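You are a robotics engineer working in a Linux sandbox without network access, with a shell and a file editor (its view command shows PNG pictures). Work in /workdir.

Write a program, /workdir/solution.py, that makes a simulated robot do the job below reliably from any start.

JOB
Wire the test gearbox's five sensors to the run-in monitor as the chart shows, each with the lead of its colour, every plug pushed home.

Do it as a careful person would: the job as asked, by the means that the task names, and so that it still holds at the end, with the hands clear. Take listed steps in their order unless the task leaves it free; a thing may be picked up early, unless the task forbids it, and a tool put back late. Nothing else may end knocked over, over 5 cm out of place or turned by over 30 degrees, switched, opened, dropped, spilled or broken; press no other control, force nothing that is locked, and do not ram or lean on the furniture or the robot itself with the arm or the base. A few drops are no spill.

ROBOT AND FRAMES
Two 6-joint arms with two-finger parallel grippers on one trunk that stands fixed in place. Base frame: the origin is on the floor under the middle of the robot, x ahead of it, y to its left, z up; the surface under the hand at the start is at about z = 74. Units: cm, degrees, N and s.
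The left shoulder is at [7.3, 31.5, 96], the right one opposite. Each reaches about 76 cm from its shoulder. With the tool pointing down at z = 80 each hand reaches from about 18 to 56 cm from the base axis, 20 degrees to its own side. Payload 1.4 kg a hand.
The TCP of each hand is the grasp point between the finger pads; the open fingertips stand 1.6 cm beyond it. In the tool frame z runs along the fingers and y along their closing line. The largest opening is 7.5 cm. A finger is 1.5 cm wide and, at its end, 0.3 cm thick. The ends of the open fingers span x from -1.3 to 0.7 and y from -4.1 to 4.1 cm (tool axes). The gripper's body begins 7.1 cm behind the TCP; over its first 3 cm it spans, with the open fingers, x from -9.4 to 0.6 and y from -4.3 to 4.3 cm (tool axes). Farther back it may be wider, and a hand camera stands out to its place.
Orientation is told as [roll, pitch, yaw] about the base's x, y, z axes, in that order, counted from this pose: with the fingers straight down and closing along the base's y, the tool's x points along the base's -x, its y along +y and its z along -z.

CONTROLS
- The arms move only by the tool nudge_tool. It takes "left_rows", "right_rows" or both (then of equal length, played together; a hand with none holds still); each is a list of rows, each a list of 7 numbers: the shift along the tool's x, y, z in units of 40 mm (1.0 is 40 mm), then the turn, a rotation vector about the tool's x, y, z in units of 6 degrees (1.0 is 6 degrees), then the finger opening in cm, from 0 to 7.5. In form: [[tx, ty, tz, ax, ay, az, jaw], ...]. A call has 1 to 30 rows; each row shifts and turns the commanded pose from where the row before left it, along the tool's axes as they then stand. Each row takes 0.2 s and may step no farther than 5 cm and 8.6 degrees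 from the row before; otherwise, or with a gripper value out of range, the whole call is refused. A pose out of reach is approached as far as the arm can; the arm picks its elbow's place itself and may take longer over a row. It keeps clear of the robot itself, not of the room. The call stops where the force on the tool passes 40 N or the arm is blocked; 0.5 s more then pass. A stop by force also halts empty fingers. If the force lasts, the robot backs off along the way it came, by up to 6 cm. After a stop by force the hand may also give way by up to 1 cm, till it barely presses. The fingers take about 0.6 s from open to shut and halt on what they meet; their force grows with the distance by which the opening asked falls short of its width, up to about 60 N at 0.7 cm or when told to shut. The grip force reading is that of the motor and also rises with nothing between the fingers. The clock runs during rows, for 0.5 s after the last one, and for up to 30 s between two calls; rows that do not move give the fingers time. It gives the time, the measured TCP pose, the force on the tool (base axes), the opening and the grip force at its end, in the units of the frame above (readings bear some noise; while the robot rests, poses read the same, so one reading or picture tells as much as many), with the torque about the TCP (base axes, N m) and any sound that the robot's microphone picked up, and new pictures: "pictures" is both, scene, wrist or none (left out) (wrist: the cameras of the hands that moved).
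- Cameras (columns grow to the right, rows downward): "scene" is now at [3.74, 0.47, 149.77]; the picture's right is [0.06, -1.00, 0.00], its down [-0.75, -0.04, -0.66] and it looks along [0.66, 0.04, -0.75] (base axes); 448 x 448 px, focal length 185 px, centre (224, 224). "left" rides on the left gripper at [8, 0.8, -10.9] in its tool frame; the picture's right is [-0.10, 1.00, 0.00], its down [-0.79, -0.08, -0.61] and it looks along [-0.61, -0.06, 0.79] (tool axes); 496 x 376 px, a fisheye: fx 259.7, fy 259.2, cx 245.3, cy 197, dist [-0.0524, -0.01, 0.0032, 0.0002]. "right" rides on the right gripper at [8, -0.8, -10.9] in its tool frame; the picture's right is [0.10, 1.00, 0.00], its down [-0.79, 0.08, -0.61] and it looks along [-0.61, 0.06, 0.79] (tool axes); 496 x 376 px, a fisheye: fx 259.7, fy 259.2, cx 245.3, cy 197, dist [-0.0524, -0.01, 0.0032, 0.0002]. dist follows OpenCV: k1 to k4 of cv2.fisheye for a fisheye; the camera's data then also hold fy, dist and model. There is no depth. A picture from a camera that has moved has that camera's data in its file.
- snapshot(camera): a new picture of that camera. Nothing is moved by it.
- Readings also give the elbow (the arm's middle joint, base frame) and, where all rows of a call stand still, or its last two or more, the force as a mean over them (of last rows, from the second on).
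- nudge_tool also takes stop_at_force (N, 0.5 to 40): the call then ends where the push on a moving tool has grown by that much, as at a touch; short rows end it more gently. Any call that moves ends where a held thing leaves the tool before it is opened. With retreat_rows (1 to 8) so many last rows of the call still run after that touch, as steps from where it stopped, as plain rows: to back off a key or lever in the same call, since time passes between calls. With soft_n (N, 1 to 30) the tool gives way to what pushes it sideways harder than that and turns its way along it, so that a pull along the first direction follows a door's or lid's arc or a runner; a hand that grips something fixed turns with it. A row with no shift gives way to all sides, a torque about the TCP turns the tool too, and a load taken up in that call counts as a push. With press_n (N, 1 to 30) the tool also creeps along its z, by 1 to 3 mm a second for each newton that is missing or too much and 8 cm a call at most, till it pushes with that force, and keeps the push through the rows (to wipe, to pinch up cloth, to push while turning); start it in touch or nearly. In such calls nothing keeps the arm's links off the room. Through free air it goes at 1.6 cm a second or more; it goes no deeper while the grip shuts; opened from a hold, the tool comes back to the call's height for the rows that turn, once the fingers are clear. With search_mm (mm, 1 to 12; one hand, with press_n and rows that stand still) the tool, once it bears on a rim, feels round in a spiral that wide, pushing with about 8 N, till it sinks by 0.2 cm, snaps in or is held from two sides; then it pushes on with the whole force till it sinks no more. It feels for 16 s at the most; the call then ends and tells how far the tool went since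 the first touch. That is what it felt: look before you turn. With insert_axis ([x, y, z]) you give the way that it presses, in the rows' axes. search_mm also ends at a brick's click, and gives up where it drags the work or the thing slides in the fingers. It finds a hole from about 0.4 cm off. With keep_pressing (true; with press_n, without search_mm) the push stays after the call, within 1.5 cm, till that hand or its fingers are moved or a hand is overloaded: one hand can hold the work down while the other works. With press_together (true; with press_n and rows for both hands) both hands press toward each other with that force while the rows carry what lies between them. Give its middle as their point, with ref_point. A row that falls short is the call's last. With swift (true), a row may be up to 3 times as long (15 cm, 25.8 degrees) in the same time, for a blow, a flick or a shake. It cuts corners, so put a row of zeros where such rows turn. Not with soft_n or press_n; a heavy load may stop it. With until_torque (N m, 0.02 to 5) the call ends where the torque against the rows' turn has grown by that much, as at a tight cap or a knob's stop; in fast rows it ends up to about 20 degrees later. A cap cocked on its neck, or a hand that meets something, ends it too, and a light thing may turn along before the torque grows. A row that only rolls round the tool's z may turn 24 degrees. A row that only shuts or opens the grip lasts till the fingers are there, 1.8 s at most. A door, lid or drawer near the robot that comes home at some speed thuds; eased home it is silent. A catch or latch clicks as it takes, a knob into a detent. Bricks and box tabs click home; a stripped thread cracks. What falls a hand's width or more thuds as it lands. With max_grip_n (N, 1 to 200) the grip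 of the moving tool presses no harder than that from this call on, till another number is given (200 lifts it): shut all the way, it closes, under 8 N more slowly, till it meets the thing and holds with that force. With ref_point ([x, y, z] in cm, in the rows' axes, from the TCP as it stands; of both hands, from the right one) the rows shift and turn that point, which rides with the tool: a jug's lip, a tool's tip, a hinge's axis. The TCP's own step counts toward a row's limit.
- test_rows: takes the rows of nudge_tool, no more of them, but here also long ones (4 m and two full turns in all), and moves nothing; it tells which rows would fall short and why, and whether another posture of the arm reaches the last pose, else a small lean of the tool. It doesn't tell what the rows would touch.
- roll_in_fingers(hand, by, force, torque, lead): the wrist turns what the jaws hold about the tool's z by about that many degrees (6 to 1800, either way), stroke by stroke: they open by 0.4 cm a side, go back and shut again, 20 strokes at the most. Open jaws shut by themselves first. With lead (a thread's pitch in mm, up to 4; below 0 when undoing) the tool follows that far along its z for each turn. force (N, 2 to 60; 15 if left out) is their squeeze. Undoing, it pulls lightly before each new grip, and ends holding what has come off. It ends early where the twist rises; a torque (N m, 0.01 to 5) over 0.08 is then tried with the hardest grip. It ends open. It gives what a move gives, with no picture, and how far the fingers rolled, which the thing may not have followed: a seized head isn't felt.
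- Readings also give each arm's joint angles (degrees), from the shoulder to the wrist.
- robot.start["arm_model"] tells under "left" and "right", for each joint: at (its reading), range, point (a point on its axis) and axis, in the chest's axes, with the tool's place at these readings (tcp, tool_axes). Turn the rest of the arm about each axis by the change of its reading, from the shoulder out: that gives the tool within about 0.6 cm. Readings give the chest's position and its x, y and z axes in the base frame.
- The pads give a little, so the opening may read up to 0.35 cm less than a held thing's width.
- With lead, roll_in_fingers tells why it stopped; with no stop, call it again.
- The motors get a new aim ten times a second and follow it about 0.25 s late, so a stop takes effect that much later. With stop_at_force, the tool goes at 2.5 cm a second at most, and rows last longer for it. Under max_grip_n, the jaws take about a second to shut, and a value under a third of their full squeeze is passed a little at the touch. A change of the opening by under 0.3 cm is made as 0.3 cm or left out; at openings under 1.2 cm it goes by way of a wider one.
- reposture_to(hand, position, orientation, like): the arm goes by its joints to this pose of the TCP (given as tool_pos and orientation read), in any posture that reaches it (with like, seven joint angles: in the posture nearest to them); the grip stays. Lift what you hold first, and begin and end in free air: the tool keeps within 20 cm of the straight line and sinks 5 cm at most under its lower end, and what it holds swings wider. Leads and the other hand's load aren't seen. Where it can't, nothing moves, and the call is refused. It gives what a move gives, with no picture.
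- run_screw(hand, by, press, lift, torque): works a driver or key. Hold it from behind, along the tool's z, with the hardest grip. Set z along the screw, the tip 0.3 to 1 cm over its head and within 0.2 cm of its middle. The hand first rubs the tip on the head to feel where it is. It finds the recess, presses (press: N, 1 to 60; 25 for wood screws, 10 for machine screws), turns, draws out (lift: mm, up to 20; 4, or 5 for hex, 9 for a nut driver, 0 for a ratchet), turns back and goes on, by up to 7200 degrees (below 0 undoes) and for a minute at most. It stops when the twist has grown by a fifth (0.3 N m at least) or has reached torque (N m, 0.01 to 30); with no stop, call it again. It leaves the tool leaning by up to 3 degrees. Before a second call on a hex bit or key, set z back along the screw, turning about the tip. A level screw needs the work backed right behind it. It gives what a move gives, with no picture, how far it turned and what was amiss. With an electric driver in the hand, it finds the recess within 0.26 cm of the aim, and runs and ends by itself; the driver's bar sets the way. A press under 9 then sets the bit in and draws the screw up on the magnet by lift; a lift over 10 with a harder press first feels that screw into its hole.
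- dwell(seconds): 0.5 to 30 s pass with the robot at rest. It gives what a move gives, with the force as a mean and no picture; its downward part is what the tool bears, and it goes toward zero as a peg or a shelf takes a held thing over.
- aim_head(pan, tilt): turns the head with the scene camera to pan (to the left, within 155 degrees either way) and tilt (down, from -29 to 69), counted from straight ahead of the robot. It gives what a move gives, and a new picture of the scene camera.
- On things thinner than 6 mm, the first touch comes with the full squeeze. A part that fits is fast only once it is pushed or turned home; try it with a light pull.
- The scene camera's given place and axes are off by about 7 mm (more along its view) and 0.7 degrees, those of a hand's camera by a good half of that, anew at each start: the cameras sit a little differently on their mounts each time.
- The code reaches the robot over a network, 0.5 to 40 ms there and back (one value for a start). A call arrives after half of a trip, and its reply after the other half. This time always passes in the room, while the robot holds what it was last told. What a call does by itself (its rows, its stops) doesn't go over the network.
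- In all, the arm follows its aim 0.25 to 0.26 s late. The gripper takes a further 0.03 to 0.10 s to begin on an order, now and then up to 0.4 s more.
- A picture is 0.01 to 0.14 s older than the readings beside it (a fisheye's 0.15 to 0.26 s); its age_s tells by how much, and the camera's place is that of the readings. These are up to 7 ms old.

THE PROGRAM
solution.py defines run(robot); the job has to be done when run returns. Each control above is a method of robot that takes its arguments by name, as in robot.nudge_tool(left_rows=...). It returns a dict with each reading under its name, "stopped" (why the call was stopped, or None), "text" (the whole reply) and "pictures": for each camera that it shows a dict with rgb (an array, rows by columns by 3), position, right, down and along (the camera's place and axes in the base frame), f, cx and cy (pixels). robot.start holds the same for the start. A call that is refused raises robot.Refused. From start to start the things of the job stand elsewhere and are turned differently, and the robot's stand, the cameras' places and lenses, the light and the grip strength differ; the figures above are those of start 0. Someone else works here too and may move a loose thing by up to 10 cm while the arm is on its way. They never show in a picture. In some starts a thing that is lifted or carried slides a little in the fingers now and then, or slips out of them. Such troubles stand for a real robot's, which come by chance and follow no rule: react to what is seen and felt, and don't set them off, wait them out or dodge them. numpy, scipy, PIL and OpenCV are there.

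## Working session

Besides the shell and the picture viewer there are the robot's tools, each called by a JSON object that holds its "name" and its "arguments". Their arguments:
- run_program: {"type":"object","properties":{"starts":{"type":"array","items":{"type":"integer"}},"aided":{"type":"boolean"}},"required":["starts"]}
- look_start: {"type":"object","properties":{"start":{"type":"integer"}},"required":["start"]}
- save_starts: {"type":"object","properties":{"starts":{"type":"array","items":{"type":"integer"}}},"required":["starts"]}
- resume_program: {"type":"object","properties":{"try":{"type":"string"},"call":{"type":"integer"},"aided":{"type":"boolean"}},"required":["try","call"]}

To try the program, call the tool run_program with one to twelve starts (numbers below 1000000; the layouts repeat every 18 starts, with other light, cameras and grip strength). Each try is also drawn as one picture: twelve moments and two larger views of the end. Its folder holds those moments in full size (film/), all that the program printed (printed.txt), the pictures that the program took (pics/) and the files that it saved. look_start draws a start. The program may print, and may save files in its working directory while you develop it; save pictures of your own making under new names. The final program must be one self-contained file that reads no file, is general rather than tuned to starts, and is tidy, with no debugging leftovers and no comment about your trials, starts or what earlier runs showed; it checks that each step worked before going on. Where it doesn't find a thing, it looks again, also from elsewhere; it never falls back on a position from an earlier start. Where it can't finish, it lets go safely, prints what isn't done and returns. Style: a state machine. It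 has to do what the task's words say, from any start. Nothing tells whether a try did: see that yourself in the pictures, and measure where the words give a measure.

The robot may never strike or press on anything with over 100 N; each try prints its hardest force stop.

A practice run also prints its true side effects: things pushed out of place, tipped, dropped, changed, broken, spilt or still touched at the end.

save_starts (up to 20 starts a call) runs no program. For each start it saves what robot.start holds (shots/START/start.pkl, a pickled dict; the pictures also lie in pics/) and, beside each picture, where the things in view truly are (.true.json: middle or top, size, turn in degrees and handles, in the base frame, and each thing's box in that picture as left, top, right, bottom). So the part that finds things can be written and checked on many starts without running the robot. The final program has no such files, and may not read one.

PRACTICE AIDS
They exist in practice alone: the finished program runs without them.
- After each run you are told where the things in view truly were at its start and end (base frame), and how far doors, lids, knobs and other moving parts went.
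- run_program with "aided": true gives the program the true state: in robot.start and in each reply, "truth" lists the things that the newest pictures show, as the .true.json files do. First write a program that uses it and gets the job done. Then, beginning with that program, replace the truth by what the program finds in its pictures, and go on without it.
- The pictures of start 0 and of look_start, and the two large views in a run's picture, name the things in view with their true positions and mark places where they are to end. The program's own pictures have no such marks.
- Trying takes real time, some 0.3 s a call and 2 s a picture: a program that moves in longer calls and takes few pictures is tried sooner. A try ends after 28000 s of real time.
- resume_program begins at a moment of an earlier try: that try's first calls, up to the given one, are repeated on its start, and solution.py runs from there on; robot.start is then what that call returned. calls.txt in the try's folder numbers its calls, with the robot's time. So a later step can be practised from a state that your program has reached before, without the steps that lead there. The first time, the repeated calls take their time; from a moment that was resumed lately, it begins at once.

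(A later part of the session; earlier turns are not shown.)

```bash
cd /workdir && wc -l src/* && cat src/a_geom.py src/b_arm.py
```

```text
    7 src/0_head.txt
  188 src/a_geom.py
  356 src/b_arm.py
  132 src/c_stand.py
  227 src/d_plugs.py
  191 src/e_bench.py
   89 src/f_chart.py
  617 src/g_job.py
    6 src/h_run.py
 1813 total
import itertools

import cv2
import numpy as np
from scipy import ndimage
from scipy.spatial.transform import Rotation

HANDS = ("left", "right")
COLOURS = ("yellow", "red", "blue", "green", "white")
SENSORS = ("SPEED", "INPUT", "LAYSHAFT", "OUTPUT", "OIL")
SOCKET_NAMES = (*SENSORS, "CH 1", "CH 2", "CH 3", "CH 4", "CH 5")

# The test stand (cm), in its own frame: origin on the bench under the CH 1 jack, x into the
# panels, y to the left.  Sockets 0-4 are the gearbox's sensors, 5-9 the monitor's channels.
BENCH_Z = 74.0
SOCKET_HEIGHT = 5.0
SOCKET_Y = np.array([30.8, 25.6, 20.2, 14.6, 9.0, 0.0, -5.2, -10.4, -15.6, -20.8])

# A plug (cm), in its own frame: origin in the middle of the body, x along the pin, z up.
PLUG_HALF = np.array([1.4, 0.75, 0.75])
PLUG_COLLAR = 1.6
PLUG_TIP = 4.6
PLUG_Z = BENCH_Z + PLUG_HALF[2]

# The corner of a fingertip that the hand's camera sees (tool frame; y is beyond half the opening).
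FINGERTIP = np.array([0.55, 0.1, 1.55])


# ---------------------------------------------------------------- geometry

def rot(vector):
    """Rotation matrix of a rotation vector in degrees."""
    return cv2.Rodrigues(np.radians(np.asarray(vector, float)))[0]


def rotvec(matrix):
    return Rotation.from_matrix(matrix).as_rotvec(degrees=True)


def frame(position=(0, 0, 0), axes=None):
    pose = np.eye(4)
    pose[:3, 3] = position
    if axes is not None:
        pose[:3, :3] = axes
    return pose


def inverse(pose):
    return frame(-pose[:3, :3].T @ pose[:3, 3], pose[:3, :3].T)


def apply(pose, points):
    return np.asarray(points, float) @ pose[:3, :3].T + pose[:3, 3]


def shifted(pose, offset):
    return frame(pose[:3, 3] + offset, pose[:3, :3])


def nudged(pose, values):
    """A pose shifted (cm) and turned (degrees) in its own frame."""
    return pose @ frame(values[:3], rot(values[3:]))


def blend(a, b, share):
    turn = rot(share * rotvec(a[:3, :3].T @ b[:3, :3]))
    return frame(a[:3, 3] + share * (b[:3, 3] - a[:3, 3]), a[:3, :3] @ turn)


def separation(a, b):
    """Distance (cm) and angle (degrees) between two poses."""
    return np.linalg.norm(a[:3, 3] - b[:3, 3]), np.linalg.norm(rotvec(a[:3, :3].T @ b[:3, :3]))


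def wrap(angle):
    return (angle + 180.0) % 360.0 - 180.0


def heading_of(pose):
    return np.degrees(np.arctan2(pose[1, 0], pose[0, 0]))


def level_pose(position, heading):
    return frame(position, rot([0, 0, heading]))


TOOL_DOWN = np.diag([-1.0, 1.0, -1.0])


def tool_pose(position, tilt=0.0, yaw=0.0):
    """Fingers leaning `tilt` degrees from straight down toward the direction `yaw`."""
    return frame(position, rot([0, 0, yaw]) @ rot([0, -tilt, 0]) @ TOOL_DOWN)


def grid(origin, across, down, width, height):
    """Points of a plane, as rows by columns by 3."""
    u, v = np.meshgrid(np.arange(width), np.arange(height))
    return np.asarray(origin, float) + u[..., None] * np.asarray(across) + v[..., None] * np.asarray(down)


def box_points(low, high):
    return np.array(list(itertools.product(*zip(low, high))), float)


def outline_points(corners, count=5):
    """Points along the lines between all pairs of corners."""
    pairs = np.array(list(itertools.combinations(np.asarray(corners, float), 2)))
    shares = np.linspace(0, 1, count)[:, None, None]
    return (pairs[:, 0] * shares + pairs[:, 1] * (1 - shares)).reshape(-1, 3)


def box_distance(corners, points):
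    """How far points are outside an upright box."""
    beyond = np.maximum(corners.min(0) - points, points - corners.max(0))
    return np.linalg.norm(np.maximum(beyond, 0.0), axis=1) + np.minimum(beyond.max(1), 0.0)


def spread(*deviations):
    return np.diag(np.square(deviations))


def least_squares(residual, start, information, steps=6, probe=1e-3):
    """Outlier-tolerant Gauss-Newton fit with a Gaussian prior round `start`; gives values and covariance."""
    values = np.array(start, float)
    for _ in range(steps):
        error = residual(values)
        slope = np.array([(residual(values + probe * e) - error) / probe for e in np.eye(len(values))]).T
        weight = 1.0 / (1.0 + (error / max(2.0, 2.0 * np.median(np.abs(error)))) ** 2)
        normal = slope.T @ (slope * weight[:, None]) + information
        values -= np.linalg.solve(normal, slope.T @ (weight * error) + information @ (values - start))
    return values, np.linalg.inv(normal)


class View:
    """A picture with the lens and the pose of the camera that took it."""

    def __init__(self, picture, pose=None):
        self.rgb = picture["rgb"]
        self.focal = np.array([picture["f"], picture.get("fy", picture["f"])], float)
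        self.centre = np.array([picture["cx"], picture["cy"]], float) - 0.5
        self.fisheye = np.asarray(picture["dist"], float) if picture.get("model") == "fisheye" else None
        axes = np.array([picture["right"], picture["down"], picture["along"]], float).T
        self.given_pose = frame(picture["position"], Rotation.from_matrix(axes).as_matrix())
        self.pose = self.given_pose if pose is None else pose

    def _stretch(self, angle):
        k, square = self.fisheye, angle * angle
        return 1 + square * (k[0] + square * (k[1] + square * (k[2] + square * k[3])))

    def project(self, points, pose=None):
        local = apply(inverse(self.pose if pose is None else pose), points)
        if self.fisheye is None:
            return self.centre + self.focal * local[..., :2] / np.maximum(local[..., 2:], 1e-6)
        radius = np.maximum(np.hypot(local[..., 0], local[..., 1]), 1e-9)
        angle = np.minimum(np.arctan2(radius, local[..., 2]), 1.5)
        return self.centre + self.focal * local[..., :2] * (angle * self._stretch(angle) / radius)[..., None]

    def rays(self, pixels):
        flat = (np.asarray(pixels, float) - self.centre) / self.focal
        radius = np.maximum(np.hypot(flat[..., 0], flat[..., 1]), 1e-9)
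        angle = np.arctan(radius)
        if self.fisheye is not None:
            for _ in range(6):
                angle = radius / self._stretch(angle)
        local = np.concatenate([flat * (np.sin(angle) / radius)[..., None], np.cos(angle)[..., None]], -1)
        return local @ self.pose[:3, :3].T

    def hit(self, pixels, point, normal):
        """Where the rays of these pixels meet a plane."""
        rays, eye = self.rays(pixels), self.pose[:3, 3]
        return eye + rays * (np.dot(np.asarray(point) - eye, normal) / (rays @ normal))[..., None]

    def within(self, pixels, margin=2.0):
        height, width = self.rgb.shape[:2]
        inside = ((pixels >= margin) & (pixels <= np.array([width, height]) - 1 - margin)).all(-1)
        if self.fisheye is not None:
            inside &= np.linalg.norm(pixels - self.centre, axis=-1) < 0.98 * self.focal[0] - margin
        return inside

    def sample(self, points, image=None):
        """The picture (or a map of its size) at a two-dimensional array of points."""
        return lookup(self.rgb if image is None else image, self.project(points))


def lookup(image, pixels):
    pixels = pixels.astype(np.float32)
    return cv2.remap(image.astype(np.float32, copy=False), pixels[..., 0], pixels[..., 1], cv2.INTER_LINEAR)


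# ---------------------------------------------------------------- arms

# The fingers, the gripper's body, the wrist and the camera (tool frame), and the platform under the shoulders.
HAND_POINTS = np.vstack([
    outline_points([*box_points([0.5, -2.2, 1.55], [0.6, 2.2, 1.55]), *box_points([-9.4, -4.3, -7.1], [0.6, 4.3, -7.1])]),
    outline_points(box_points([-9.4, -5.0, -10.1], [0.6, 5.0, -7.1])),
    outline_points(box_points([-7.8, -3.5, -22.0], [-0.8, 3.5, -10.1])),
    box_points([6.7, -2.1, -12.2], [9.3, 2.1, -9.6])])
PLATFORM = box_points([-50.0, -90.0, 0.0], [17.5, 90.0, 92.5])


class Chain:
    """Kinematics of one arm."""

    def __init__(self, start, hand):
        model = start["arm_model"][hand]
        chest = frame(start["chest position"], np.array(start["chest axes"], float).T)
        self.used = [i for i, axis in enumerate(model["axis"]) if np.linalg.norm(axis) > 0.5]
        self.zero = np.array(model["at"], float)[self.used]
        self.low, self.high = np.array(model["range"], float)[self.used].T
        self.points = apply(chest, np.array(model["point"])[self.used])
        axes = np.array(model["axis"])[self.used] @ chest[:3, :3].T
        self.axes = axes / np.linalg.norm(axes, axis=1)[:, None]
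        self.tool = chest @ frame(model["tcp"], Rotation.from_matrix(np.array(model["tool_axes"]).T).as_matrix())

    def linkage(self, angles):
        """Tool pose, and a point and the axis of each joint."""
        turn, shift, points, axes = np.eye(3), np.zeros(3), [], []
        for point, axis, angle in zip(self.points, self.axes, angles - self.zero):
            points.append(turn @ point + shift)
            axes.append(turn @ axis)
            step = rot(axis * angle)
            shift = shift + turn @ (point - step @ point)
            turn = turn @ step
        return frame(shift, turn) @ self.tool, np.array(points), np.array(axes)

    def forward(self, angles):
        return self.linkage(angles)[0]

    def jacobian(self, angles):
        """Tool pose, and its shift (cm) and turn (degrees) for each degree of each joint."""
        pose, points, axes = self.linkage(angles)
        return pose, np.vstack([np.radians(np.cross(axes, pose[:3, 3] - points)).T, axes.T])

    def weight(self, angles):
        """Roughly the torque (N m) that the arm's own weight puts on each joint."""
        pose, points, axes = self.linkage(angles)
        middles = np.vstack([(points[1:4] + points[2:5]) / 2, points[5], (points[5] + pose[:3, 3]) / 2])
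        forces = np.outer([1.2, 1.0, 0.4, 0.4, 0.7], [0, 0, -9.8]) / 100.0
        return np.array([np.cross(middles[first:] - point, forces[first:]).sum(0) @ axis
                         for first, point, axis in zip((0, 0, 1, 2, 3, 4), points, axes)])

    def solve(self, goal, guess, margin=0.0, exact=True):
        """Joint angles for a tool pose; where it is out of reach, None or (not `exact`) the nearest ones."""
        angles, weight = np.array(guess, float), np.array([1, 1, 1, 0.3, 0.3, 0.3])
        for _ in range(40):
            pose, slope = self.jacobian(angles)
            error = weight * np.r_[goal[:3, 3] - pose[:3, 3], rotvec(goal[:3, :3] @ pose[:3, :3].T)]
            if np.linalg.norm(error) < 2e-3:
                return angles
            slope = slope * weight[:, None]
            step = slope.T @ np.linalg.solve(slope @ slope.T + 1e-4 * np.eye(6), error)
            moved = np.clip(angles + step * min(1.0, 30.0 / np.abs(step).max()), self.low + margin, self.high - margin)
            if np.abs(moved - angles).max() < 1e-4:
                break
            angles = moved
        return None if exact else angles


class Calibration:
    """Kalman filter for what the readings leave out.

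    For each arm: constant joint offsets, posture-dependent joint offsets that fade as the arm
    moves, and the seat of its camera.  Last come the test stand's x, y and heading.
    """

    OFFSET_MEAN = np.array([0.0, 1.3, -1.4, 0.0, 0.0, 0.0])
    OFFSET_SPREAD = np.array([0.6, 0.7, 0.7, 2.5, 2.0, 2.5])
    DRIFT_SPREAD = np.array([0.12, 0.15, 0.2, 0.3, 0.3, 0.25])
    SEAT_SPREAD = np.array([0.4, 0.4, 0.5, 0.45, 0.45, 0.45])

    def __init__(self):
        self.restart(np.zeros(3))

    def restart(self, stand):
        self.values = np.r_[np.tile(np.r_[self.OFFSET_MEAN, np.zeros(12)], 2), stand]
        self.covariance = spread(*np.tile(np.r_[self.OFFSET_SPREAD, self.DRIFT_SPREAD, self.SEAT_SPREAD], 2), 1.5, 1.5, 1.5)

    @staticmethod
    def slots(hand):
        return 18 * HANDS.index(hand) + np.arange(18)

    def stand(self, values=None):
        x, y, heading = (self.values if values is None else values)[-3:]
        return level_pose([x, y, BENCH_Z], heading)

    def fade(self, hand, travel):
        """The arm's joints have turned by `travel` degrees."""
        drift = self.slots(hand)[6:12]
        keep = np.exp(-np.linalg.norm(travel) / 120.0 - np.minimum(np.abs(travel), 1.0) * 0.1)
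        self.values[drift] *= keep
        self.covariance[drift, :] *= keep[:, None]
        self.covariance[:, drift] *= keep[None, :]
        self.covariance[drift, drift] += (1 - keep ** 2) * self.DRIFT_SPREAD ** 2

    def trial(self, hand, residual):
        """Values and covariance after a measurement; `residual` gives its errors in standard deviations."""
        used = np.r_[self.slots(hand), 36, 37, 38]
        information = np.linalg.inv(self.covariance[np.ix_(used, used)])
        gain = self.covariance[:, used] @ information

        def spread_out(part):
            return self.values + gain @ (part - self.values[used])

        part, covariance = least_squares(lambda p: residual(spread_out(p)), self.values[used], information, steps=4)
        return spread_out(part), self.covariance + gain @ (covariance - self.covariance[np.ix_(used, used)]) @ gain.T


class Setback(Exception):
    """A step that did not work."""


class Arm:
    """One arm, moved by true tool poses: calibration, backlash and joint friction are allowed for."""

    BACKLASH = np.array([0.23, 0.0, 0.0, 0.0, 0.38, 0.27])
    FRICTION = np.array([0.4, 0.28, 0.79, 0.65, 0.73, 0.8])
    FRICTION_BY_WEIGHT = np.array([0.0, 0.12, 0.02, 0.27, 0.72, 0.0])
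    SAG_BY_WEIGHT = np.array([0.0, 0.025, 0.02, 0.26, 0.39, 0.0])
    COMPLIANCE = np.degrees(1.0 / np.array([80.0, 80.0, 80.0, 10.0, 10.0, 10.0]))

    def __init__(self, robot, hand, calibration, team):
        self.robot, self.hand, self.calibration, self.team = robot, hand, calibration, team
        self.side = 1.0 if hand == "left" else -1.0
        self.chain = Chain(robot.start, hand)
        self.motor = np.array(robot.start[hand + "_joint angles"], float)[self.chain.used]
        self.command = self.motor.copy()
        self.slack = np.zeros(6)
        self.load = np.zeros(6)
        self.jaw = 7.5
        self.holding = False
        self.astray = True
        self.mount = None
        self.sounds = ""
        self.read(robot.start)

    # -- readings

    def read(self, reply):
        hand = self.hand
        turn = Rotation.from_euler("xyz", reply[hand + "_orientation"], degrees=True).as_matrix()
        self.reading = frame(reply[hand + "_tool_pos"], turn @ TOOL_DOWN)
        motor = np.array(reply[hand + "_joint angles"], float)[self.chain.used]
        pose, slope = self.chain.jacobian(motor)
        error = np.r_[self.reading[:3, 3] - pose[:3, 3], rotvec(self.reading[:3, :3] @ pose[:3, :3].T)]
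        weight = np.array([3.0, 3.0, 3.0, 1.0, 1.0, 1.0])
        slope = slope * weight[:, None]
        motor += np.linalg.solve(slope.T @ slope + np.eye(6), slope.T @ (weight * error))
        self.travel = motor - self.motor
        self.slack = np.clip(self.slack + self.travel, -self.BACKLASH, self.BACKLASH)
        self.calibration.fade(hand, self.travel)
        self.motor = motor
        self.width = reply[hand + "_gripper_width"]
        self.force = np.array(reply[hand + "_contact_force"], float)
        self.sounds += reply.get("heard") or ""
        self.reply = reply

    def heard(self, sound):
        """Whether this sound has come since the last asking."""
        came, self.sounds = sound in self.sounds, self.sounds.replace(sound, "")
        return came

    def offsets(self, values=None):
        own = (self.calibration.values if values is None else values)[Calibration.slots(self.hand)]
        return own[:6] + own[6:12]

    def angles(self, values=None):
        return self.motor - self.slack + self.offsets(values)

    def tool(self, values=None):
        return self.chain.forward(self.angles(values))

    def seat(self, values=None):
        """The camera's pose in the tool frame."""
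        own = (self.calibration.values if values is None else values)[Calibration.slots(self.hand)]
        return self.mount @ frame(own[12:15], rot(own[15:]))

    def camera(self, values=None):
        return self.tool(values) @ self.seat(values)

    def look(self):
        self.read(self.robot.dwell(seconds=0.5))
        view = View(self.robot.snapshot(camera=self.hand)["pictures"][self.hand])
        if self.mount is None:
            self.mount = inverse(self.reading) @ view.given_pose
        view.pose = self.camera()
        return view

    # -- planning

    def posture(self, pose):
        """True joint angles for a tool pose, elbow up; None where it is out of reach."""
        base = self.chain.points[0]
        wrist = apply(pose, [-4.3, 0, -17.0]) - base
        swing = np.degrees(np.arctan2(wrist[1], wrist[0])) * self.chain.axes[0, 2]
        guess = np.array([swing, 30.0, 100.0, 20.0, 90.0, 0.0])
        guess[5] = np.clip(-heading_of(inverse(self.chain.forward(guess)) @ pose), -110.0, 110.0)
        return self.chain.solve(pose, guess)

    def platform_gap(self, angles):
        return box_distance(PLATFORM, apply(self.chain.forward(angles - self.offsets()), HAND_POINTS)).min()

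    def easy_posture(self, pose, margin=2.0, bend=17.0):
        """Like `posture`, with the joints `margin` degrees within their ranges, the elbow bent and the platform clear."""
        angles = self.posture(pose)
        if angles is None or self.platform_gap(angles) < 0.3:
            return None
        motor = angles - self.offsets()
        spare = min((motor - self.chain.low).min(), (self.chain.high - motor).min())
        return angles if spare >= margin and motor[2] >= bend else None

    def reaches(self, *poses, **limits):
        return all(self.easy_posture(pose, **limits) is not None for pose in poses)

    def bearing(self, position):
        """The direction from the shoulder to a place."""
        way = np.asarray(position)[:2] - self.chain.points[0, :2]
        return np.degrees(np.arctan2(way[1], way[0]))

    def facing(self, position, tilt, turn=0.0):
        """A tool pose whose fingers lean away from the shoulder, or `turn` degrees to the left of that."""
        return tool_pose(position, tilt, self.bearing(position) + turn)

    # -- moving

    def take_over(self, pose):
        """Go to a pose by the joints, which also fixes the commanded pose."""
        orientation = Rotation.from_matrix(pose[:3, :3] @ TOOL_DOWN).as_euler("xyz", degrees=True)
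        self.read(self.robot.reposture_to(hand=self.hand, position=pose[:3, 3].tolist(), orientation=orientation.tolist(),
                                          like=list(self.reply[self.hand + "_joint angles"])))
        self.command, self.astray = self.chain.solve(pose, self.motor, exact=False), False

    def give_up(self, reason):
        """After a stop, the commanded pose of neither arm is known exactly any more."""
        for arm in self.team:
            arm.command, arm.load, arm.astray = arm.motor.copy(), np.zeros(6), True
        raise Setback(reason)

    def send(self, commands, jaw=None):
        """Play commanded joint angles as rows."""
        self.jaw = self.jaw if jaw is None else jaw
        rows, last = [], self.chain.forward(self.command)
        for command in commands:
            goal, origin = self.chain.forward(command), last
            distance, angle = separation(origin, goal)
            parts = int(max(distance / 4.8, angle / 8.3)) + 1
            for part in range(1, parts + 1):
                pose = blend(origin, goal, part / parts)
                step = inverse(last) @ pose
                rows.append([*(step[:3, 3] / 4.0), *(rotvec(step[:3, :3]) / 6.0), self.jaw])
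                last = pose
        rows += [[0, 0, 0, 0, 0, 0, self.jaw]] * 2
        for first in range(0, len(rows), 30):
            batch = [[float(v) for v in row] for row in rows[first:first + 30]]
            reply = self.robot.nudge_tool(**{self.hand + "_rows": batch})
            self.read(reply)
            lost = self.holding and self.width < 1.0
            if lost or reply["stopped"]:
                self.holding &= not lost
                self.give_up("the plug slipped out" if lost else reply["stopped"])
        if len(commands):
            self.command = np.array(commands[-1])

    def strain(self, angles, point, force):
        """How far the joints give (degrees) when a point of the tool pushes with this force."""
        pose, points, axes = self.chain.linkage(angles)
        return self.COMPLIANCE * np.sum(axes * np.cross(apply(pose, point) - points, force), axis=1) / 100.0

    def drag(self, angles):
        """How far friction holds each joint back, and how far it sags (degrees)."""
        weight = self.chain.weight(angles)
        return self.FRICTION + self.FRICTION_BY_WEIGHT * np.abs(weight), self.SAG_BY_WEIGHT * weight

    def follow(self, path, jaw=None, loads=None):
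        """Follow true joint angles, leading each joint by its play, its friction and the load it is to bear."""
        offsets, reached = self.offsets(), self.angles()
        command, commands = self.command - self.load, []
        for index, angles in enumerate(path):
            moving = np.abs(angles - reached) > 0.1
            friction, sag = self.drag(angles)
            lead = np.sign(angles - reached) * (self.BACKLASH + friction) - sag
            reached = np.where(moving, angles, reached)
            command = np.where(moving, angles - offsets + lead, command)
            self.load = np.zeros(6) if loads is None else loads[index]
            commands.append(np.clip(command + self.load, self.chain.low + 0.2, self.chain.high - 0.2))
        self.send(commands, jaw)
        distance, angle = separation(self.tool(), self.chain.forward(path[-1]))
        if loads is None and (distance > 2.8 or angle > 9.0):
            self.give_up("the hand did not get where it was sent")

    def route(self, poses, step=4.0):
        """True joint angles along straight lines through these poses, turning the way round that the joints allow."""
        path, angles, origin = [], self.angles(), self.tool()
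        for pose in poses:
            first, last = angles, self.posture(pose)
            if last is None:
                raise Setback("a pose is out of reach")
            parts = int(max(separation(origin, pose)[0] / step, np.abs(last - first).max() / (1.8 * step))) + 1
            for share in np.arange(1, parts + 1) / parts:
                between = first + share * (last - first)
                goal = frame(blend(origin, pose, share)[:3, 3], self.chain.forward(between)[:3, :3])
                angles = self.chain.solve(goal, between, exact=False)
                path.append(angles)
            origin = pose
        return path

    def move(self, *poses, jaw=None, step=4.0):
        self.follow(self.route(poses, step), jaw)

    def settle(self, pose, point=(0, 0, 0), slack=(0.1, 0.1, 0.1), lean=2.0, tries=6):
        """Bring a point of the tool to within `slack` (cm, base axes) of its place at this pose.

        The joints stick and slip, so each correction uses as few and as short levers as will do.
        """
        weight = 1.0 / np.r_[slack, lean, lean, lean]
        for _ in range(tries):
            tool, points, axes = self.chain.linkage(self.angles())
            spot = apply(tool, point)
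            error = weight * np.r_[apply(pose, point) - spot, rotvec(pose[:3, :3] @ tool[:3, :3].T)]
            if np.abs(error).max() < 1.0:
                break
            slope = weight[:, None] * np.vstack([np.radians(np.cross(axes, spot - points)).T, axes.T])
            options = []
            for chosen in itertools.product((0.0, 1.0), repeat=6):
                part = slope * chosen
                step = np.linalg.solve(part.T @ part + 0.01 * np.eye(6), part.T @ error)
                options.append((np.sum((error - part @ step) ** 2) + np.sum((0.17 * part) ** 2), step))
            step = min(options[1:], key=lambda option: option[0])[1]
            way = np.sign(step) * (np.abs(step) > 0.03)
            friction, sag = self.drag(self.angles())
            aim = self.motor - self.slack + step + way * (self.BACKLASH + friction) - sag
            aim = np.where((aim - self.command) * way < 0.15, self.command + 0.15 * way, aim)
            eased = self.motor - sag + np.clip(self.command - self.motor + sag, -0.6 * friction, 0.6 * friction)
            self.send([np.where(way != 0, aim, eased)])

    def shut(self):
        """Shut the fingers; tells whether they hold a plug's body by two faces, with nothing else."""
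        self.send([], 0.0)
        self.holding = 1.2 < self.width < 1.62
        return self.holding

    def release(self, jaw=3.0):
        self.holding = False
        self.send([], jaw)
```

```bash
cd /workdir && cat src/e_bench.py
```

```text
# ---------------------------------------------------------------- what lies where, and where the hand fits

GRIP_TILT = 45.0
FETCH_TILT = 5.0
YAW_RANGE = 100.0
LEAD_SPAN = 53.0


def grip_pose(plug, forward, mismatch=0.0, tilt=GRIP_TILT):
    """The tool's pose on a lying plug, with the pin away from the hand (forward) or toward it."""
    droop = np.clip(-np.degrees(np.arcsin(plug[2, 0])), -8.0, 14.0) if forward else 0.0
    place = level_pose(plug[:3, 3], heading_of(plug) + mismatch + (0.0 if forward else 180.0))
    offset = [0.0, 0, 1.15] if tilt < GRIP_TILT else [-1.0 if forward else -0.2, 0, 1.0]
    return nudged(place, [0, 0, 0, 0, droop, 0]) @ tool_pose(offset, tilt)


def between_fingers(tool, plug):
    """A plug's pose in the tool frame once the fingers have squared it."""
    local = inverse(tool) @ plug
    axis = local[:3, 0] * [1, 0, 1] / np.hypot(local[0, 0], local[2, 0])
    return frame(local[:3, 3] * [1, 0, 1], np.c_[axis, [0, 1, 0], np.cross(axis, [0, 1, 0])])


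def hover_pose(grip):
    return shifted(grip, [0, 0, 7.0])


def watching(pose, distance):
    """The tool's pose, with the same axes, whose camera has this pose's place in clear view below the fingers."""
    return pose @ frame(-(np.array([8.0, 0, -10.9]) + distance * rot([0, -17.0, 0])[:, 2]))


def hang_pose(arm, place, forward, lower=0.0):
    """The tool's pose when the far plug of the lead that it holds dangles over `place`, or `lower` cm below that."""
    height = (70.0 if forward else 63.0) - lower
    tilt = np.interp(height, [25.0, 45.0, 63.0, 71.0], [45.0, 68.0, 100.0, 118.0])
    offset = rot([0, 0, arm.bearing(place)]) @ [1.5 if forward else -6.0, 0, 0]
    return arm.facing([place[0] + offset[0], place[1] + offset[1], BENCH_Z + height], tilt)


HELD_FORWARD = inverse(grip_pose(np.eye(4), True))


class Bench:
    """The loose plugs as last seen, the filled sockets, and a map of the leads on the bench."""

    CELL = 0.5

    def __init__(self, calibration):
        self.calibration = calibration
        self.loose = {colour: [] for colour in COLOURS}
        self.filled = {}
        width, height = ((BENCH_HIGH - BENCH_LOW) / self.CELL).astype(int)
        self.cells = grid([*BENCH_LOW, 0.4], [self.CELL, 0, 0], [0, self.CELL, 0], width, height)
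        self.leads = {colour: np.zeros((height, width), np.float32) for colour in COLOURS}

    @property
    def stand(self):
        return self.calibration.stand()

    def local(self, point):
        return apply(inverse(self.stand), point)

    def empty_sockets(self):
        return [socket for socket in range(10) if socket not in self.filled]

    def seated_pose(self, socket, depth=0.0, roll=0.0):
        """A plug in line with a socket, `depth` cm beyond home."""
        return self.stand @ frame([depth - PLUG_COLLAR, SOCKET_Y[socket], SOCKET_HEIGHT], rot([roll, 0, 0]))

    def solids(self):
        plugs = [box_points([-4.5, SOCKET_Y[socket] - 0.9, 4.1], [0, SOCKET_Y[socket] + 0.9, 5.9])
                 for socket in self.filled]
        return [MONITOR, SENSOR_ROW, GEARBOX, *plugs]

    def clearance(self, arm, angles):
        """The distance of the hand and the wrist's motors from the nearest solid thing."""
        tool, joints, _ = arm.chain.linkage(angles)
        points = self.local(np.vstack([joints[3:5], apply(tool, HAND_POINTS)]))
        radii = np.r_[5.0, 7.5, np.zeros(len(HAND_POINTS))]
        return min((box_distance(box, points) - radii).min() for box in [WALL, *self.solids()])

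    def room(self, arm, pose, bend=17.0):
        """The clearance at a tool pose; below zero also where it is out of reach."""
        angles = arm.easy_posture(pose, bend=bend)
        return -1.0 if angles is None else self.clearance(arm, angles)

    def note(self, sight, colours):
        """Take in what a view shows of the leads; gives the loose plugs of these colours that it shows."""
        for box in self.solids():
            sight.hide(apply(self.stand, box))
        points = apply(self.stand, self.cells)
        rays = points - sight.view.pose[:3, 3]
        distance = np.linalg.norm(rays, axis=-1)
        near = (distance < 42.0) & (-rays[..., 2] > 0.45 * distance)
        for colour in COLOURS:
            own, shown = sight.from_above(points, colour)
            self.leads[colour] = np.where(near & (shown > 0.8), own, self.leads[colour])
        return {colour: [pose for fit, _, pose in sight.plugs(colour, self.stand) if fit > 0.58][:2]
                for colour in colours}

    def clutter(self, colour, pose, along, across):
        """The area (square cm) of other leads within a soft-edged patch round a pose."""
        others = sum(self.leads[other] for other in COLOURS if other != colour)
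        local = apply(inverse(pose) @ self.stand, self.cells[others > 0.05])
        weight = np.exp(-(local[:, 0] / along) ** 4 - (local[:, 1] / across) ** 2)
        return (weight * others[others > 0.05]).sum() * self.CELL ** 2

    def plan_grip(self, arm, plug, forward, most=24.0, bend=17.0, tilt=GRIP_TILT):
        """How far the tool is to be turned against a plug to take it; None if it cannot be taken so."""
        for mismatch in sorted(np.arange(-most, most + 1, 6.0), key=abs):
            grip = grip_pose(plug, forward, mismatch, tilt)
            turn = wrap(heading_of(grip) + 180.0 - arm.bearing(grip[:3, 3]))
            if abs(turn) <= YAW_RANGE and all(self.room(arm, pose, bend) > 0.3 for pose in (grip, hover_pose(grip))):
                return mismatch
        return None

    def plan_roll(self, arm, socket):
        """How far a plug is to be rolled for the arm to push it into a socket; None if it is out of reach."""
        for roll in -arm.side * np.array([0.0, 10.0, 20.0, 30.0]):
            if arm.reaches(*[self.seated_pose(socket, depth, roll) @ inverse(HELD_FORWARD) for depth in (1.5, -7.0)],
                           margin=4.0, bend=19.0):
                return roll
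        return None

    def spots(self, colour):
        """Places for a loose plug whose lead runs along the stand's front, each with a cost for what is in the way."""
        others = [plug[:3, 3] + along * plug[:3, 0] for other in COLOURS if other != colour
                  for plug in self.loose[other] for along in (0.0, 2.5)] + [np.zeros(3)]
        for x, y, way in itertools.product((-12.5, -10.0, -7.0, -3.0, 1.0, 5.0), np.arange(-48.0, 57.0, 2.0), (1.0, -1.0)):
            beside = y > 44.0 + max(x, 0.0) if way > 0 else y < -34.0 - max(x, 0.0)
            if x > -10.0 and not beside:
                continue
            spot = self.stand @ level_pose([x, y, PLUG_HALF[2]], np.degrees(np.arctan2(22.0 * way, x + 13.0)))
            cost = 0.15 * self.clutter(colour, spot @ frame([-1.0, 0, 0]), 7.0, 4.5)
            cost += 0.8 * np.exp(-np.sum((apply(inverse(spot), others) / [6.5, 4.5, 9.0]) ** 2, axis=1)).sum()
            cost += 0.3 * (x < -11.0) + max(0.0, spot[1, 3] - 53.0, -45.0 - spot[1, 3]) / 3.0
            cost += sum(3.0 * np.exp(-((way * (y - SOCKET_Y[socket]) + 5.0) / 13.0) ** 4) for socket in self.filled)
            yield cost, spot, way

    def slack(self, spot, way, y):
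        """The lead that is left over between a spot and a place before the stand; below zero where there is none."""
        x, spot_y = self.local(spot[:3, 3])[:2]
        span = way * (spot_y - y)
        return LEAD_SPAN - span - 0.4 * max(0.0, x + 6.0) if span > 10.0 else -1.0

    @staticmethod
    def swing_cost(taker, plug, slack):
        """The more slack its lead has, the more a plug may swing out of the range in which it can be taken."""
        spare = YAW_RANGE + 8.0 - abs(wrap(heading_of(plug) - taker.bearing(plug[:3, 3])))
        return 2.0 * ((14.0 + 2.0 * slack) / max(spare, 1.0)) ** 2

    def plan_laying(self, colour, carrier, errands):
        """Where to lay a dangling plug.

        Each errand names an arm that could take it from there, and the socket that the carrier goes on
        to, or None.  Gives the cost, the plug's pose and the socket; None if there is no such place.
        """
        options = []
        for (cost, spot, way), (taker, socket) in itertools.product(self.spots(colour), errands):
            if socket is not None:
                slack = self.slack(spot, way, SOCKET_Y[socket])
            else:
                end = self.local([0, carrier.side * (-16.0 if way == carrier.side else 46.0), 0])[1]
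                slack = max(0.0, self.slack(spot, way, end)) if way * (self.local(spot[:3, 3])[1] - end) > 10.0 else -1.0
            if slack >= 0.0:
                options.append((cost + self.swing_cost(taker, spot, slack), spot, socket, taker))
        for cost, spot, socket, taker in sorted(options, key=lambda option: option[0])[:200]:
            if (carrier.reaches(hang_pose(carrier, apply(spot, [4.0, 0, 0]), socket is not None))
                    and all(self.plan_grip(taker, shifted(spot, offset), True, 6.0, 50.0) is not None
                            for offset in ([2.0, 0, 0], 5.0 * spot[:3, 0]))):
                return cost, spot, socket
        return None

    def plan_placing(self, colour, carrier, forward, takers, socket):
        """Where to set down by hand the free plug of a lead that is seated in `socket`; None if there is no place."""
        options = []
        for cost, spot, way in self.spots(colour):
            slack = self.slack(spot, way, SOCKET_Y[socket])
            for turn, taker in itertools.product(np.arange(-45.0, 46.0, 7.5) if slack >= 0.0 else [], takers):
                plug = spot @ frame(axes=rot([0, 0, turn]))
                if abs(wrap(heading_of(plug) + 180.0 * (not forward) - carrier.bearing(plug[:3, 3]))) < YAW_RANGE:
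                    swing = self.swing_cost(taker, spot, slack) + self.swing_cost(taker, plug, slack)
                    options.append((cost + (turn / 45.0) ** 2 + swing / 2.0, plug, taker))
        for _, plug, taker in sorted(options, key=lambda option: option[0])[:300]:
            if (self.plan_grip(carrier, plug, forward, 0.0) is not None
                    and self.plan_grip(taker, plug, True, 12.0, 40.0) is not None):
                return plug
        return None
```

```bash
cd /workdir && sed -n 1,330p src/g_job.py
```

```text
# ---------------------------------------------------------------- the job

MOUTH = PLUG_COLLAR - PLUG_TIP
PATIENCE = 14
HEAD_VIEWS = ((5.0, 60.0), (14.0, 54.0), (0.0, 50.0), (-12.0, 45.0), (25.0, 50.0), (-30.0, 40.0), (0.0, 35.0))
CALIBRATION_VIEWS = ((-10, 16, 13, 55, 0), (-8, 2, 10, 55, 0), (-10, 20, 14, 55, -40), (-12, 8, 14, 50, 20), (-8, 26, 10, 55, 0))
PECKS = ((0.0, 0.4), (0.0, 0.4), (0.25, 0.4), (-0.25, 0.4), (0.0, 0.8), (0.0, 0.0), (0.5, 0.4), (-0.5, 0.4))
PUSHES = (13.0, 17.0, 20.0, 23.0, 26.0)
JAWS = (2.9, 2.2, 3.7)


class Job:
    """A state machine: each state is a method that does one step, checks it and names the next state."""

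    def __init__(self, robot):
        self.robot = robot
        self.calibration = Calibration()
        self.arms = []
        self.arms += [Arm(robot, hand, self.calibration, self.arms) for hand in HANDS]
        self.bench = Bench(self.calibration)
        self.chart = {}
        self.efforts = dict.fromkeys((*COLOURS, None), 0)
        self.tried = []
        self.colour = None
        self.socket = None
        self.placings = 0
        self.pushes = dict.fromkeys(range(10), 0)
        self.snapped = set()
        self.home = set()
        self.inspected = set()
        self.state = "read_chart"

    def step(self):
        try:
            self.state = getattr(self, self.state)()
        except (Setback, self.robot.Refused) as trouble:
            print(f"{self.colour or 'setting up'}, {self.state}: {trouble}")
            self.efforts[self.colour] += 1
            self.state = "finish" if self.efforts[self.colour] > (2 * PATIENCE if self.colour else 3) else "recover"

    def attempt(self, action, *arguments):
        try:
            action(*arguments)
        except (Setback, self.robot.Refused) as trouble:
            print(f"finishing: {trouble}")

    def log(self, *words):
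        pass

    # -- moving about

    def use(self, arm):
        """Make this arm the working one, with the other out of its way."""
        if arm is not self.arm:
            self.rest()
        self.arm = arm
        if arm.astray:
            arm.take_over(arm.reading)

    def travel(self, goal, jaw=None, step=4.0):
        """Take the hand to a pose by the lowest way that keeps clear of everything."""
        arm = self.arm

        def gap(angles):
            return min(self.bench.clearance(arm, angles), arm.platform_gap(angles) + 1.0)

        for height, back in ((10.0, 0.0), (10.0, 5.0), (16.0, 2.0), (20.0, 0.0), (26.0, 0.0), (26.0, 8.0), (7.0, 2.0)):
            ends = arm.tool(), goal
            vias = [shifted(pose, [-back, 0, max(0.0, BENCH_Z + height - pose[2, 3])]) for pose in ends]
            vias = [via for via, end in zip(vias, ends) if separation(via, end)[0] > 1.0 and arm.reaches(via)]
            path = arm.route([*vias, goal], step)
            least = min(1.5, gap(arm.angles()) - 0.3, gap(path[-1]) - 0.3)
            if all(gap(angles) > least for angles in path):
                return arm.follow(path, jaw)
        raise Setback("no clear way for the hand")

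    def rest(self):
        self.travel(self.arm.facing([28.0, self.arm.side * 44.0, BENCH_Z + 22.0], 20.0))

    def let_go(self, jaw=3.4):
        """Open the fingers and lift them clear."""
        arm = self.arm
        arm.release(jaw)
        tool = arm.tool()
        arm.move(shifted(tool, [0, 0, 2.5]), shifted(tool, [0, 0, 6.0]), step=2.0)

    def set_down(self, y, yaw):
        """Set the held plug down in front of the stand, as near to this y and yaw as there is room."""
        arm = self.arm
        y = arm.side * np.clip(arm.side * y, -16.0, 48.0)
        for shift, share in itertools.product((0.0, 6.0, 12.0), (1.0, 0.7, 0.4, 0.0)):
            place = np.array([self.bench.stand[0, 3] - 11.0, y + shift * np.sign(arm.side * 25.0 - y), BENCH_Z + 3.5])
            pose = arm.facing(place, self.tilt, share * np.clip(wrap(yaw - arm.bearing(place)), -70.0, 70.0))
            if all(self.bench.room(arm, each, 30.0) > 0.5 for each in (pose, hover_pose(pose))):
                self.travel(pose, step=3.0)
                self.let_go(4.0)
                self.bench.loose[self.colour][1:] = [pose]
                self.log("set down")
                return
        raise Setback("no place to set the plug down")

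    # -- keeping track of the leads

    def survey(self, x, y, colours):
        """Look down at a stretch of the bench; gives the plugs of these colours that are seen."""
        arm, place = self.arm, apply(self.bench.stand, [x, y, 0.0])
        poses = [watching(tool_pose(place, tilt), 30.0) for tilt in (10.0, 20.0)]
        poses += [watching(arm.facing(place, tilt), 26.0 + 0.2 * tilt) for tilt in (15.0, 25.0, 35.0, 45.0)]
        for pose in poses:
            if self.bench.room(arm, pose, 30.0) > 1.0:
                self.travel(pose, jaw=1.5)
                found = self.bench.note(Sight(arm.look()), colours)
                self.log("survey", x, y, found)
                return found
        return {colour: [] for colour in colours}

    def merge(self, colour, plugs):
        old = [p for p in self.bench.loose[colour] if all(separation(p, q)[0] > 2.6 for q in plugs)]
        self.bench.loose[colour] = (plugs + old)[:2]

    def open_sockets(self, colour):
        return [socket for socket in self.chart[colour] if socket not in self.bench.filled]

    def seated_socket(self):
        return next(socket for socket in self.chart[self.colour] if socket in self.bench.filled)

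    def wirers(self, sockets):
        """The arms that reach all of these sockets."""
        return [arm for arm in self.arms if all(self.bench.plan_roll(arm, socket) is not None for socket in sockets)]

    def nearest_wirer(self, socket):
        return min(self.wirers([socket]), key=lambda arm: -arm.side * (SOCKET_Y[socket] - 4.0))

    def errands(self, colour, carrier):
        """For a lead with both ends loose: who could take the second plug, with the socket for the first."""
        first, second = self.chart[colour]
        return [(taker, socket) for socket, other in ((first, second), (second, first))
                for taker in self.wirers([other]) if carrier in self.wirers([socket])]

    def failures(self, plug, *way):
        """How often taking this plug in this way has come to nothing."""
        return sum(separation(plug, old)[0] < 3.0 for old, old_way in self.tried if old_way == way)

    def grip_options(self, wirers):
        """The ways to take a loose plug of the current lead, each with its cost first."""
        bench = self.bench
        for plug, arm, forward, tilt in itertools.product(bench.loose[self.colour], self.arms, (True, False),
                                                          (GRIP_TILT, FETCH_TILT)):
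            mismatch = bench.plan_grip(arm, plug, forward, bend=32.0, tilt=tilt)
            if mismatch is not None:
                cost = abs(mismatch) / 12.0 + bench.clutter(self.colour, plug, 2.5, 2.0) + 2.0 * (arm is not self.arm)
                cost += max(0.0, 3.0 - bench.room(arm, grip_pose(plug, forward, mismatch, tilt))) / 2.0
                cost += 45.0 if tilt == FETCH_TILT else 10.0 * (not forward) + 20.0 * (arm not in wirers)
                yield cost + 7.0 * self.failures(plug, arm, forward, tilt), plug, arm, forward, tilt

    # -- at a socket

    def held_in_socket(self):
        """The held plug's pose in the frame of a plug that is home."""
        return inverse(self.bench.seated_pose(self.socket)) @ self.arm.tool() @ self.held

    def depth(self):
        """How far the held plug is beyond home."""
        return self.held_in_socket()[0, 3]

    def stray(self):
        """How far the held plug's axis passes from the middle of the hole (y and z)."""
        plug = self.held_in_socket()
        return apply(plug, [min(PLUG_TIP, PLUG_COLLAR - plug[0, 3]), 0, 0])[1:]

    def in_line(self, depth, twist=0.0):
        """The tool's pose with the held plug in line with its socket."""
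        return self.bench.seated_pose(self.socket, depth, self.roll + twist) @ inverse(self.held)

    def press(self, depths, forces=0.0, twists=0.0, aside=(0.0, 0.0)):
        """Go through these depths in line with the socket, or `aside` of it, pushing with these forces."""
        arm, path, loads = self.arm, [], []
        angles, axis = arm.angles(), self.bench.stand[:3, 0]
        for depth, force, twist, *offset in np.broadcast(depths, forces, twists, *np.transpose(aside)):
            angles = arm.chain.solve(shifted(self.in_line(depth, twist), [0, *offset]), angles, exact=False)
            path.append(angles)
            loads.append(arm.strain(angles, self.held[:3, 3], force * axis))
        arm.follow(path, loads=loads)

    def stroke(self, depth, aside):
        """Come forward to this depth with a short run-up; the joints repeat such a stroke closely."""
        start = depth - 1.1
        back = np.linspace(self.depth(), start, int(abs(self.depth() - start) / 0.6) + 2)[1:]
        self.press([*back, *np.linspace(start, depth, 4)], aside=aside)

    def rehearse(self, short, depth, target):
        """Try a stroke in free air, then make it with its error allowed for; gives the offset that this took."""
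        self.stroke(short, target)
        self.log("rehearsed", self.depth() - MOUTH, self.stray())
        aside = 2.0 * target - self.stray()
        self.stroke(depth, aside)
        return aside

    def draw_back(self):
        """Draw the pin back from its socket; tells whether it came."""
        self.press(np.linspace(self.depth(), MOUTH - 2.0, 6), [0.0, -3.0, -3.0, -2.0, 0.0, 0.0])
        return self.depth() < MOUTH - 0.7

    def look_at_held(self, slide):
        """Correct the calibration by the open holes, and see how the plug sits in the fingers; gives the holes."""
        arm = self.arm
        view = arm.look()
        holes = register(arm, view, 1.0, 1, self.bench.empty_sockets())
        tool = arm.tool()
        plug, _, share = trace_plug(Sight(view), self.colour, tool @ self.held, spread(slide, 0.06, 0.3, 0.7, 7.0, 0.7))
        change = inverse(tool @ self.held) @ plug
        if share > 0.45:
            self.held = inverse(tool) @ plug
        self.log("held", holes, arm.width, share, change[:3, 3], rotvec(change[:3, :3])[1], self.depth() - MOUTH, self.stray())
        return holes

    def over_socket(self):
        self.roll = self.bench.plan_roll(self.arm, self.socket)
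        return shifted(self.bench.seated_pose(self.socket, 0.0, self.roll) @ inverse(HELD_FORWARD), [-2.0, 0, 8.0])

    def look_at_socket(self):
        """How far beyond home the plug in the current socket is, seen from above; raises if it is not there."""
        arm, bench, socket = self.arm, self.bench, self.socket
        self.home.discard(socket)
        view = arm.look()
        holes = register(arm, view, 1.0, 1, bench.empty_sockets())
        sight, doubt = Sight(view), 1.0 if holes else 2.5
        plug, _, share = trace_plug(sight, self.colour, bench.seated_pose(socket, -0.4, self.roll / 2),
                                    spread(0.8, 0.12 * doubt, 0.06 * doubt, 15.0, 1.0, 1.0))
        depth = (inverse(bench.seated_pose(socket)) @ plug)[0, 3]
        self.log("seat", socket, holes, depth, share, sight.cover(self.colour, plug))
        if share < 0.5 and sight.cover(self.colour, plug) < 0.5:
            del bench.filled[socket]
            self.snapped.discard(socket)
            bench.loose[self.colour].insert(0, bench.seated_pose(socket, -8.0))
            raise Setback("the plug is not in its socket")
        return depth

    def is_home(self, depth):
        """A plug is home if it looks so; one that was heard to snap in is given the benefit of the doubt."""
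        if any([arm.heard("pop") for arm in self.arms]):
            self.snapped.clear()
        if depth > (-0.8 if self.socket in self.snapped else -0.15 - 0.1 * self.pushes[self.socket]):
            self.home.add(self.socket)
        return self.socket in self.home

    def grip_seated(self):
        """Take hold of the plug in the current socket."""
        self.use(self.nearest_wirer(self.socket))
        arm = self.arm
        self.held, self.forward, self.ready, self.tilt = HELD_FORWARD, True, True, GRIP_TILT
        self.travel(self.over_socket(), jaw=3.2)
        depth = self.look_at_socket()
        grip = self.in_line(depth)
        arm.move(shifted(grip, [-0.3, 0, 2.5]), grip, step=1.5)
        arm.settle(grip, slack=(0.2, 0.12, 0.12), lean=1.5, tries=3)
        self.held = between_fingers(arm.tool(), self.bench.seated_pose(self.socket, depth))
        if not arm.shut():
            raise Setback("the fingers did not get the plug")

    # -- states

    def read_chart(self):
        """With the arms out of the way, find the chart's board, which also places the stand, and read it."""
        for arm in self.arms:
            arm.take_over(tool_pose([33.0, arm.side * (38.0 + 5.0 * self.efforts[None]), 93.0], 20.0))
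        sightings = []
        for pan, tilt in HEAD_VIEWS:
            sightings += find_board(View(self.robot.aim_head(pan=pan, tilt=tilt)["pictures"]["scene"]))
            if len(sightings) >= 2:
                place, board = (np.mean(part, axis=0) for part in zip(*sightings))
                chart, certainty = read_board(board)
                self.log("chart", chart, certainty, [place for place, _ in sightings])
                if certainty > 0.15:
                    self.chart = chart
                    self.calibration.restart(place)
                    return "calibrate"
        raise Setback("the chart cannot be read")

    def calibrate(self):
        """Show each hand's camera the sockets from several sides, and its own fingertips; then look for the leads."""
        for arm in self.arms:
            self.arm, seen, stand = arm, 0, self.bench.stand
            for x, y, z, tilt, yaw in CALIBRATION_VIEWS:
                arm.move(tool_pose(apply(stand, [x, 2.0 + arm.side * y, z]), tilt, arm.side * yaw))
                seen += bool(register(arm, arm.look(), 1.0 if seen else 4.5, 3 if seen else 5))
            if seen < 3:
                raise Setback("the sockets are not seen")
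            for y in (22.0, 12.0, 30.0):
                arm.move(tool_pose(apply(stand, [-14.0, 2.0 + arm.side * y, 10.0])))
                if register_fingers(arm, arm.look()):
                    break
            self.log("calibrated", arm.hand, seen, y, self.calibration.values[-3:])
            for y in ((36.0, 54.0) if arm.side > 0 else (-24.0, -42.0)):
                for colour, plugs in self.survey(-9.0, y, COLOURS).items():
                    self.merge(colour, plugs)
            self.rest()
        return "choose_lead"

    def choose_lead(self):
        """Next comes a lead that has to change hands, else the one with the best place to lay it out."""
        options = []
        for colour in COLOURS:
            sockets, plugs = self.open_sockets(colour), self.bench.loose[colour]
            if sockets and self.efforts[colour] < PATIENCE:
                arm = min(self.wirers(sockets), key=lambda arm: -arm.side * sum(plug[1, 3] for plug in plugs))
                plan = self.bench.plan_laying(colour, arm, self.errands(colour, arm))
                passes = bool(plugs) and plugs[0][1, 3] * arm.side < -10.0
                options.append(((plan[0] if plan else 50.0) - 100.0 * passes + 20.0 * (not plugs)
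                                + 200.0 * (self.efforts[colour] >= PATIENCE // 2), colour))
        if not options:
            return "inspect"
        self.colour, self.placings = min(options)[1], 0
        self.inspected.clear()
        self.log("lead", self.colour, options)
        return "find_plug"

    def find_plug(self):
        """Look for the lead's loose plugs, first where they should be, and choose one and a grip for it."""
        colour, bench = self.colour, self.bench
        sockets = self.open_sockets(colour)
        if not sockets or self.efforts[colour] >= PATIENCE:
            return "choose_lead"
        wirers = self.wirers(sockets)
        expected = [plug[:3, 3] for plug in bench.loose[colour]]
        likely = [np.clip(bench.local(place)[:2], [-11.0, -46.0], [4.0, 56.0]) for place in expected]
        others = [(-10.0, y) for y in np.arange(-44.0, 53.0, 16.0)] + [(x, y) for x in (4.0, 16.0) for y in (50.0, -40.0)]
```

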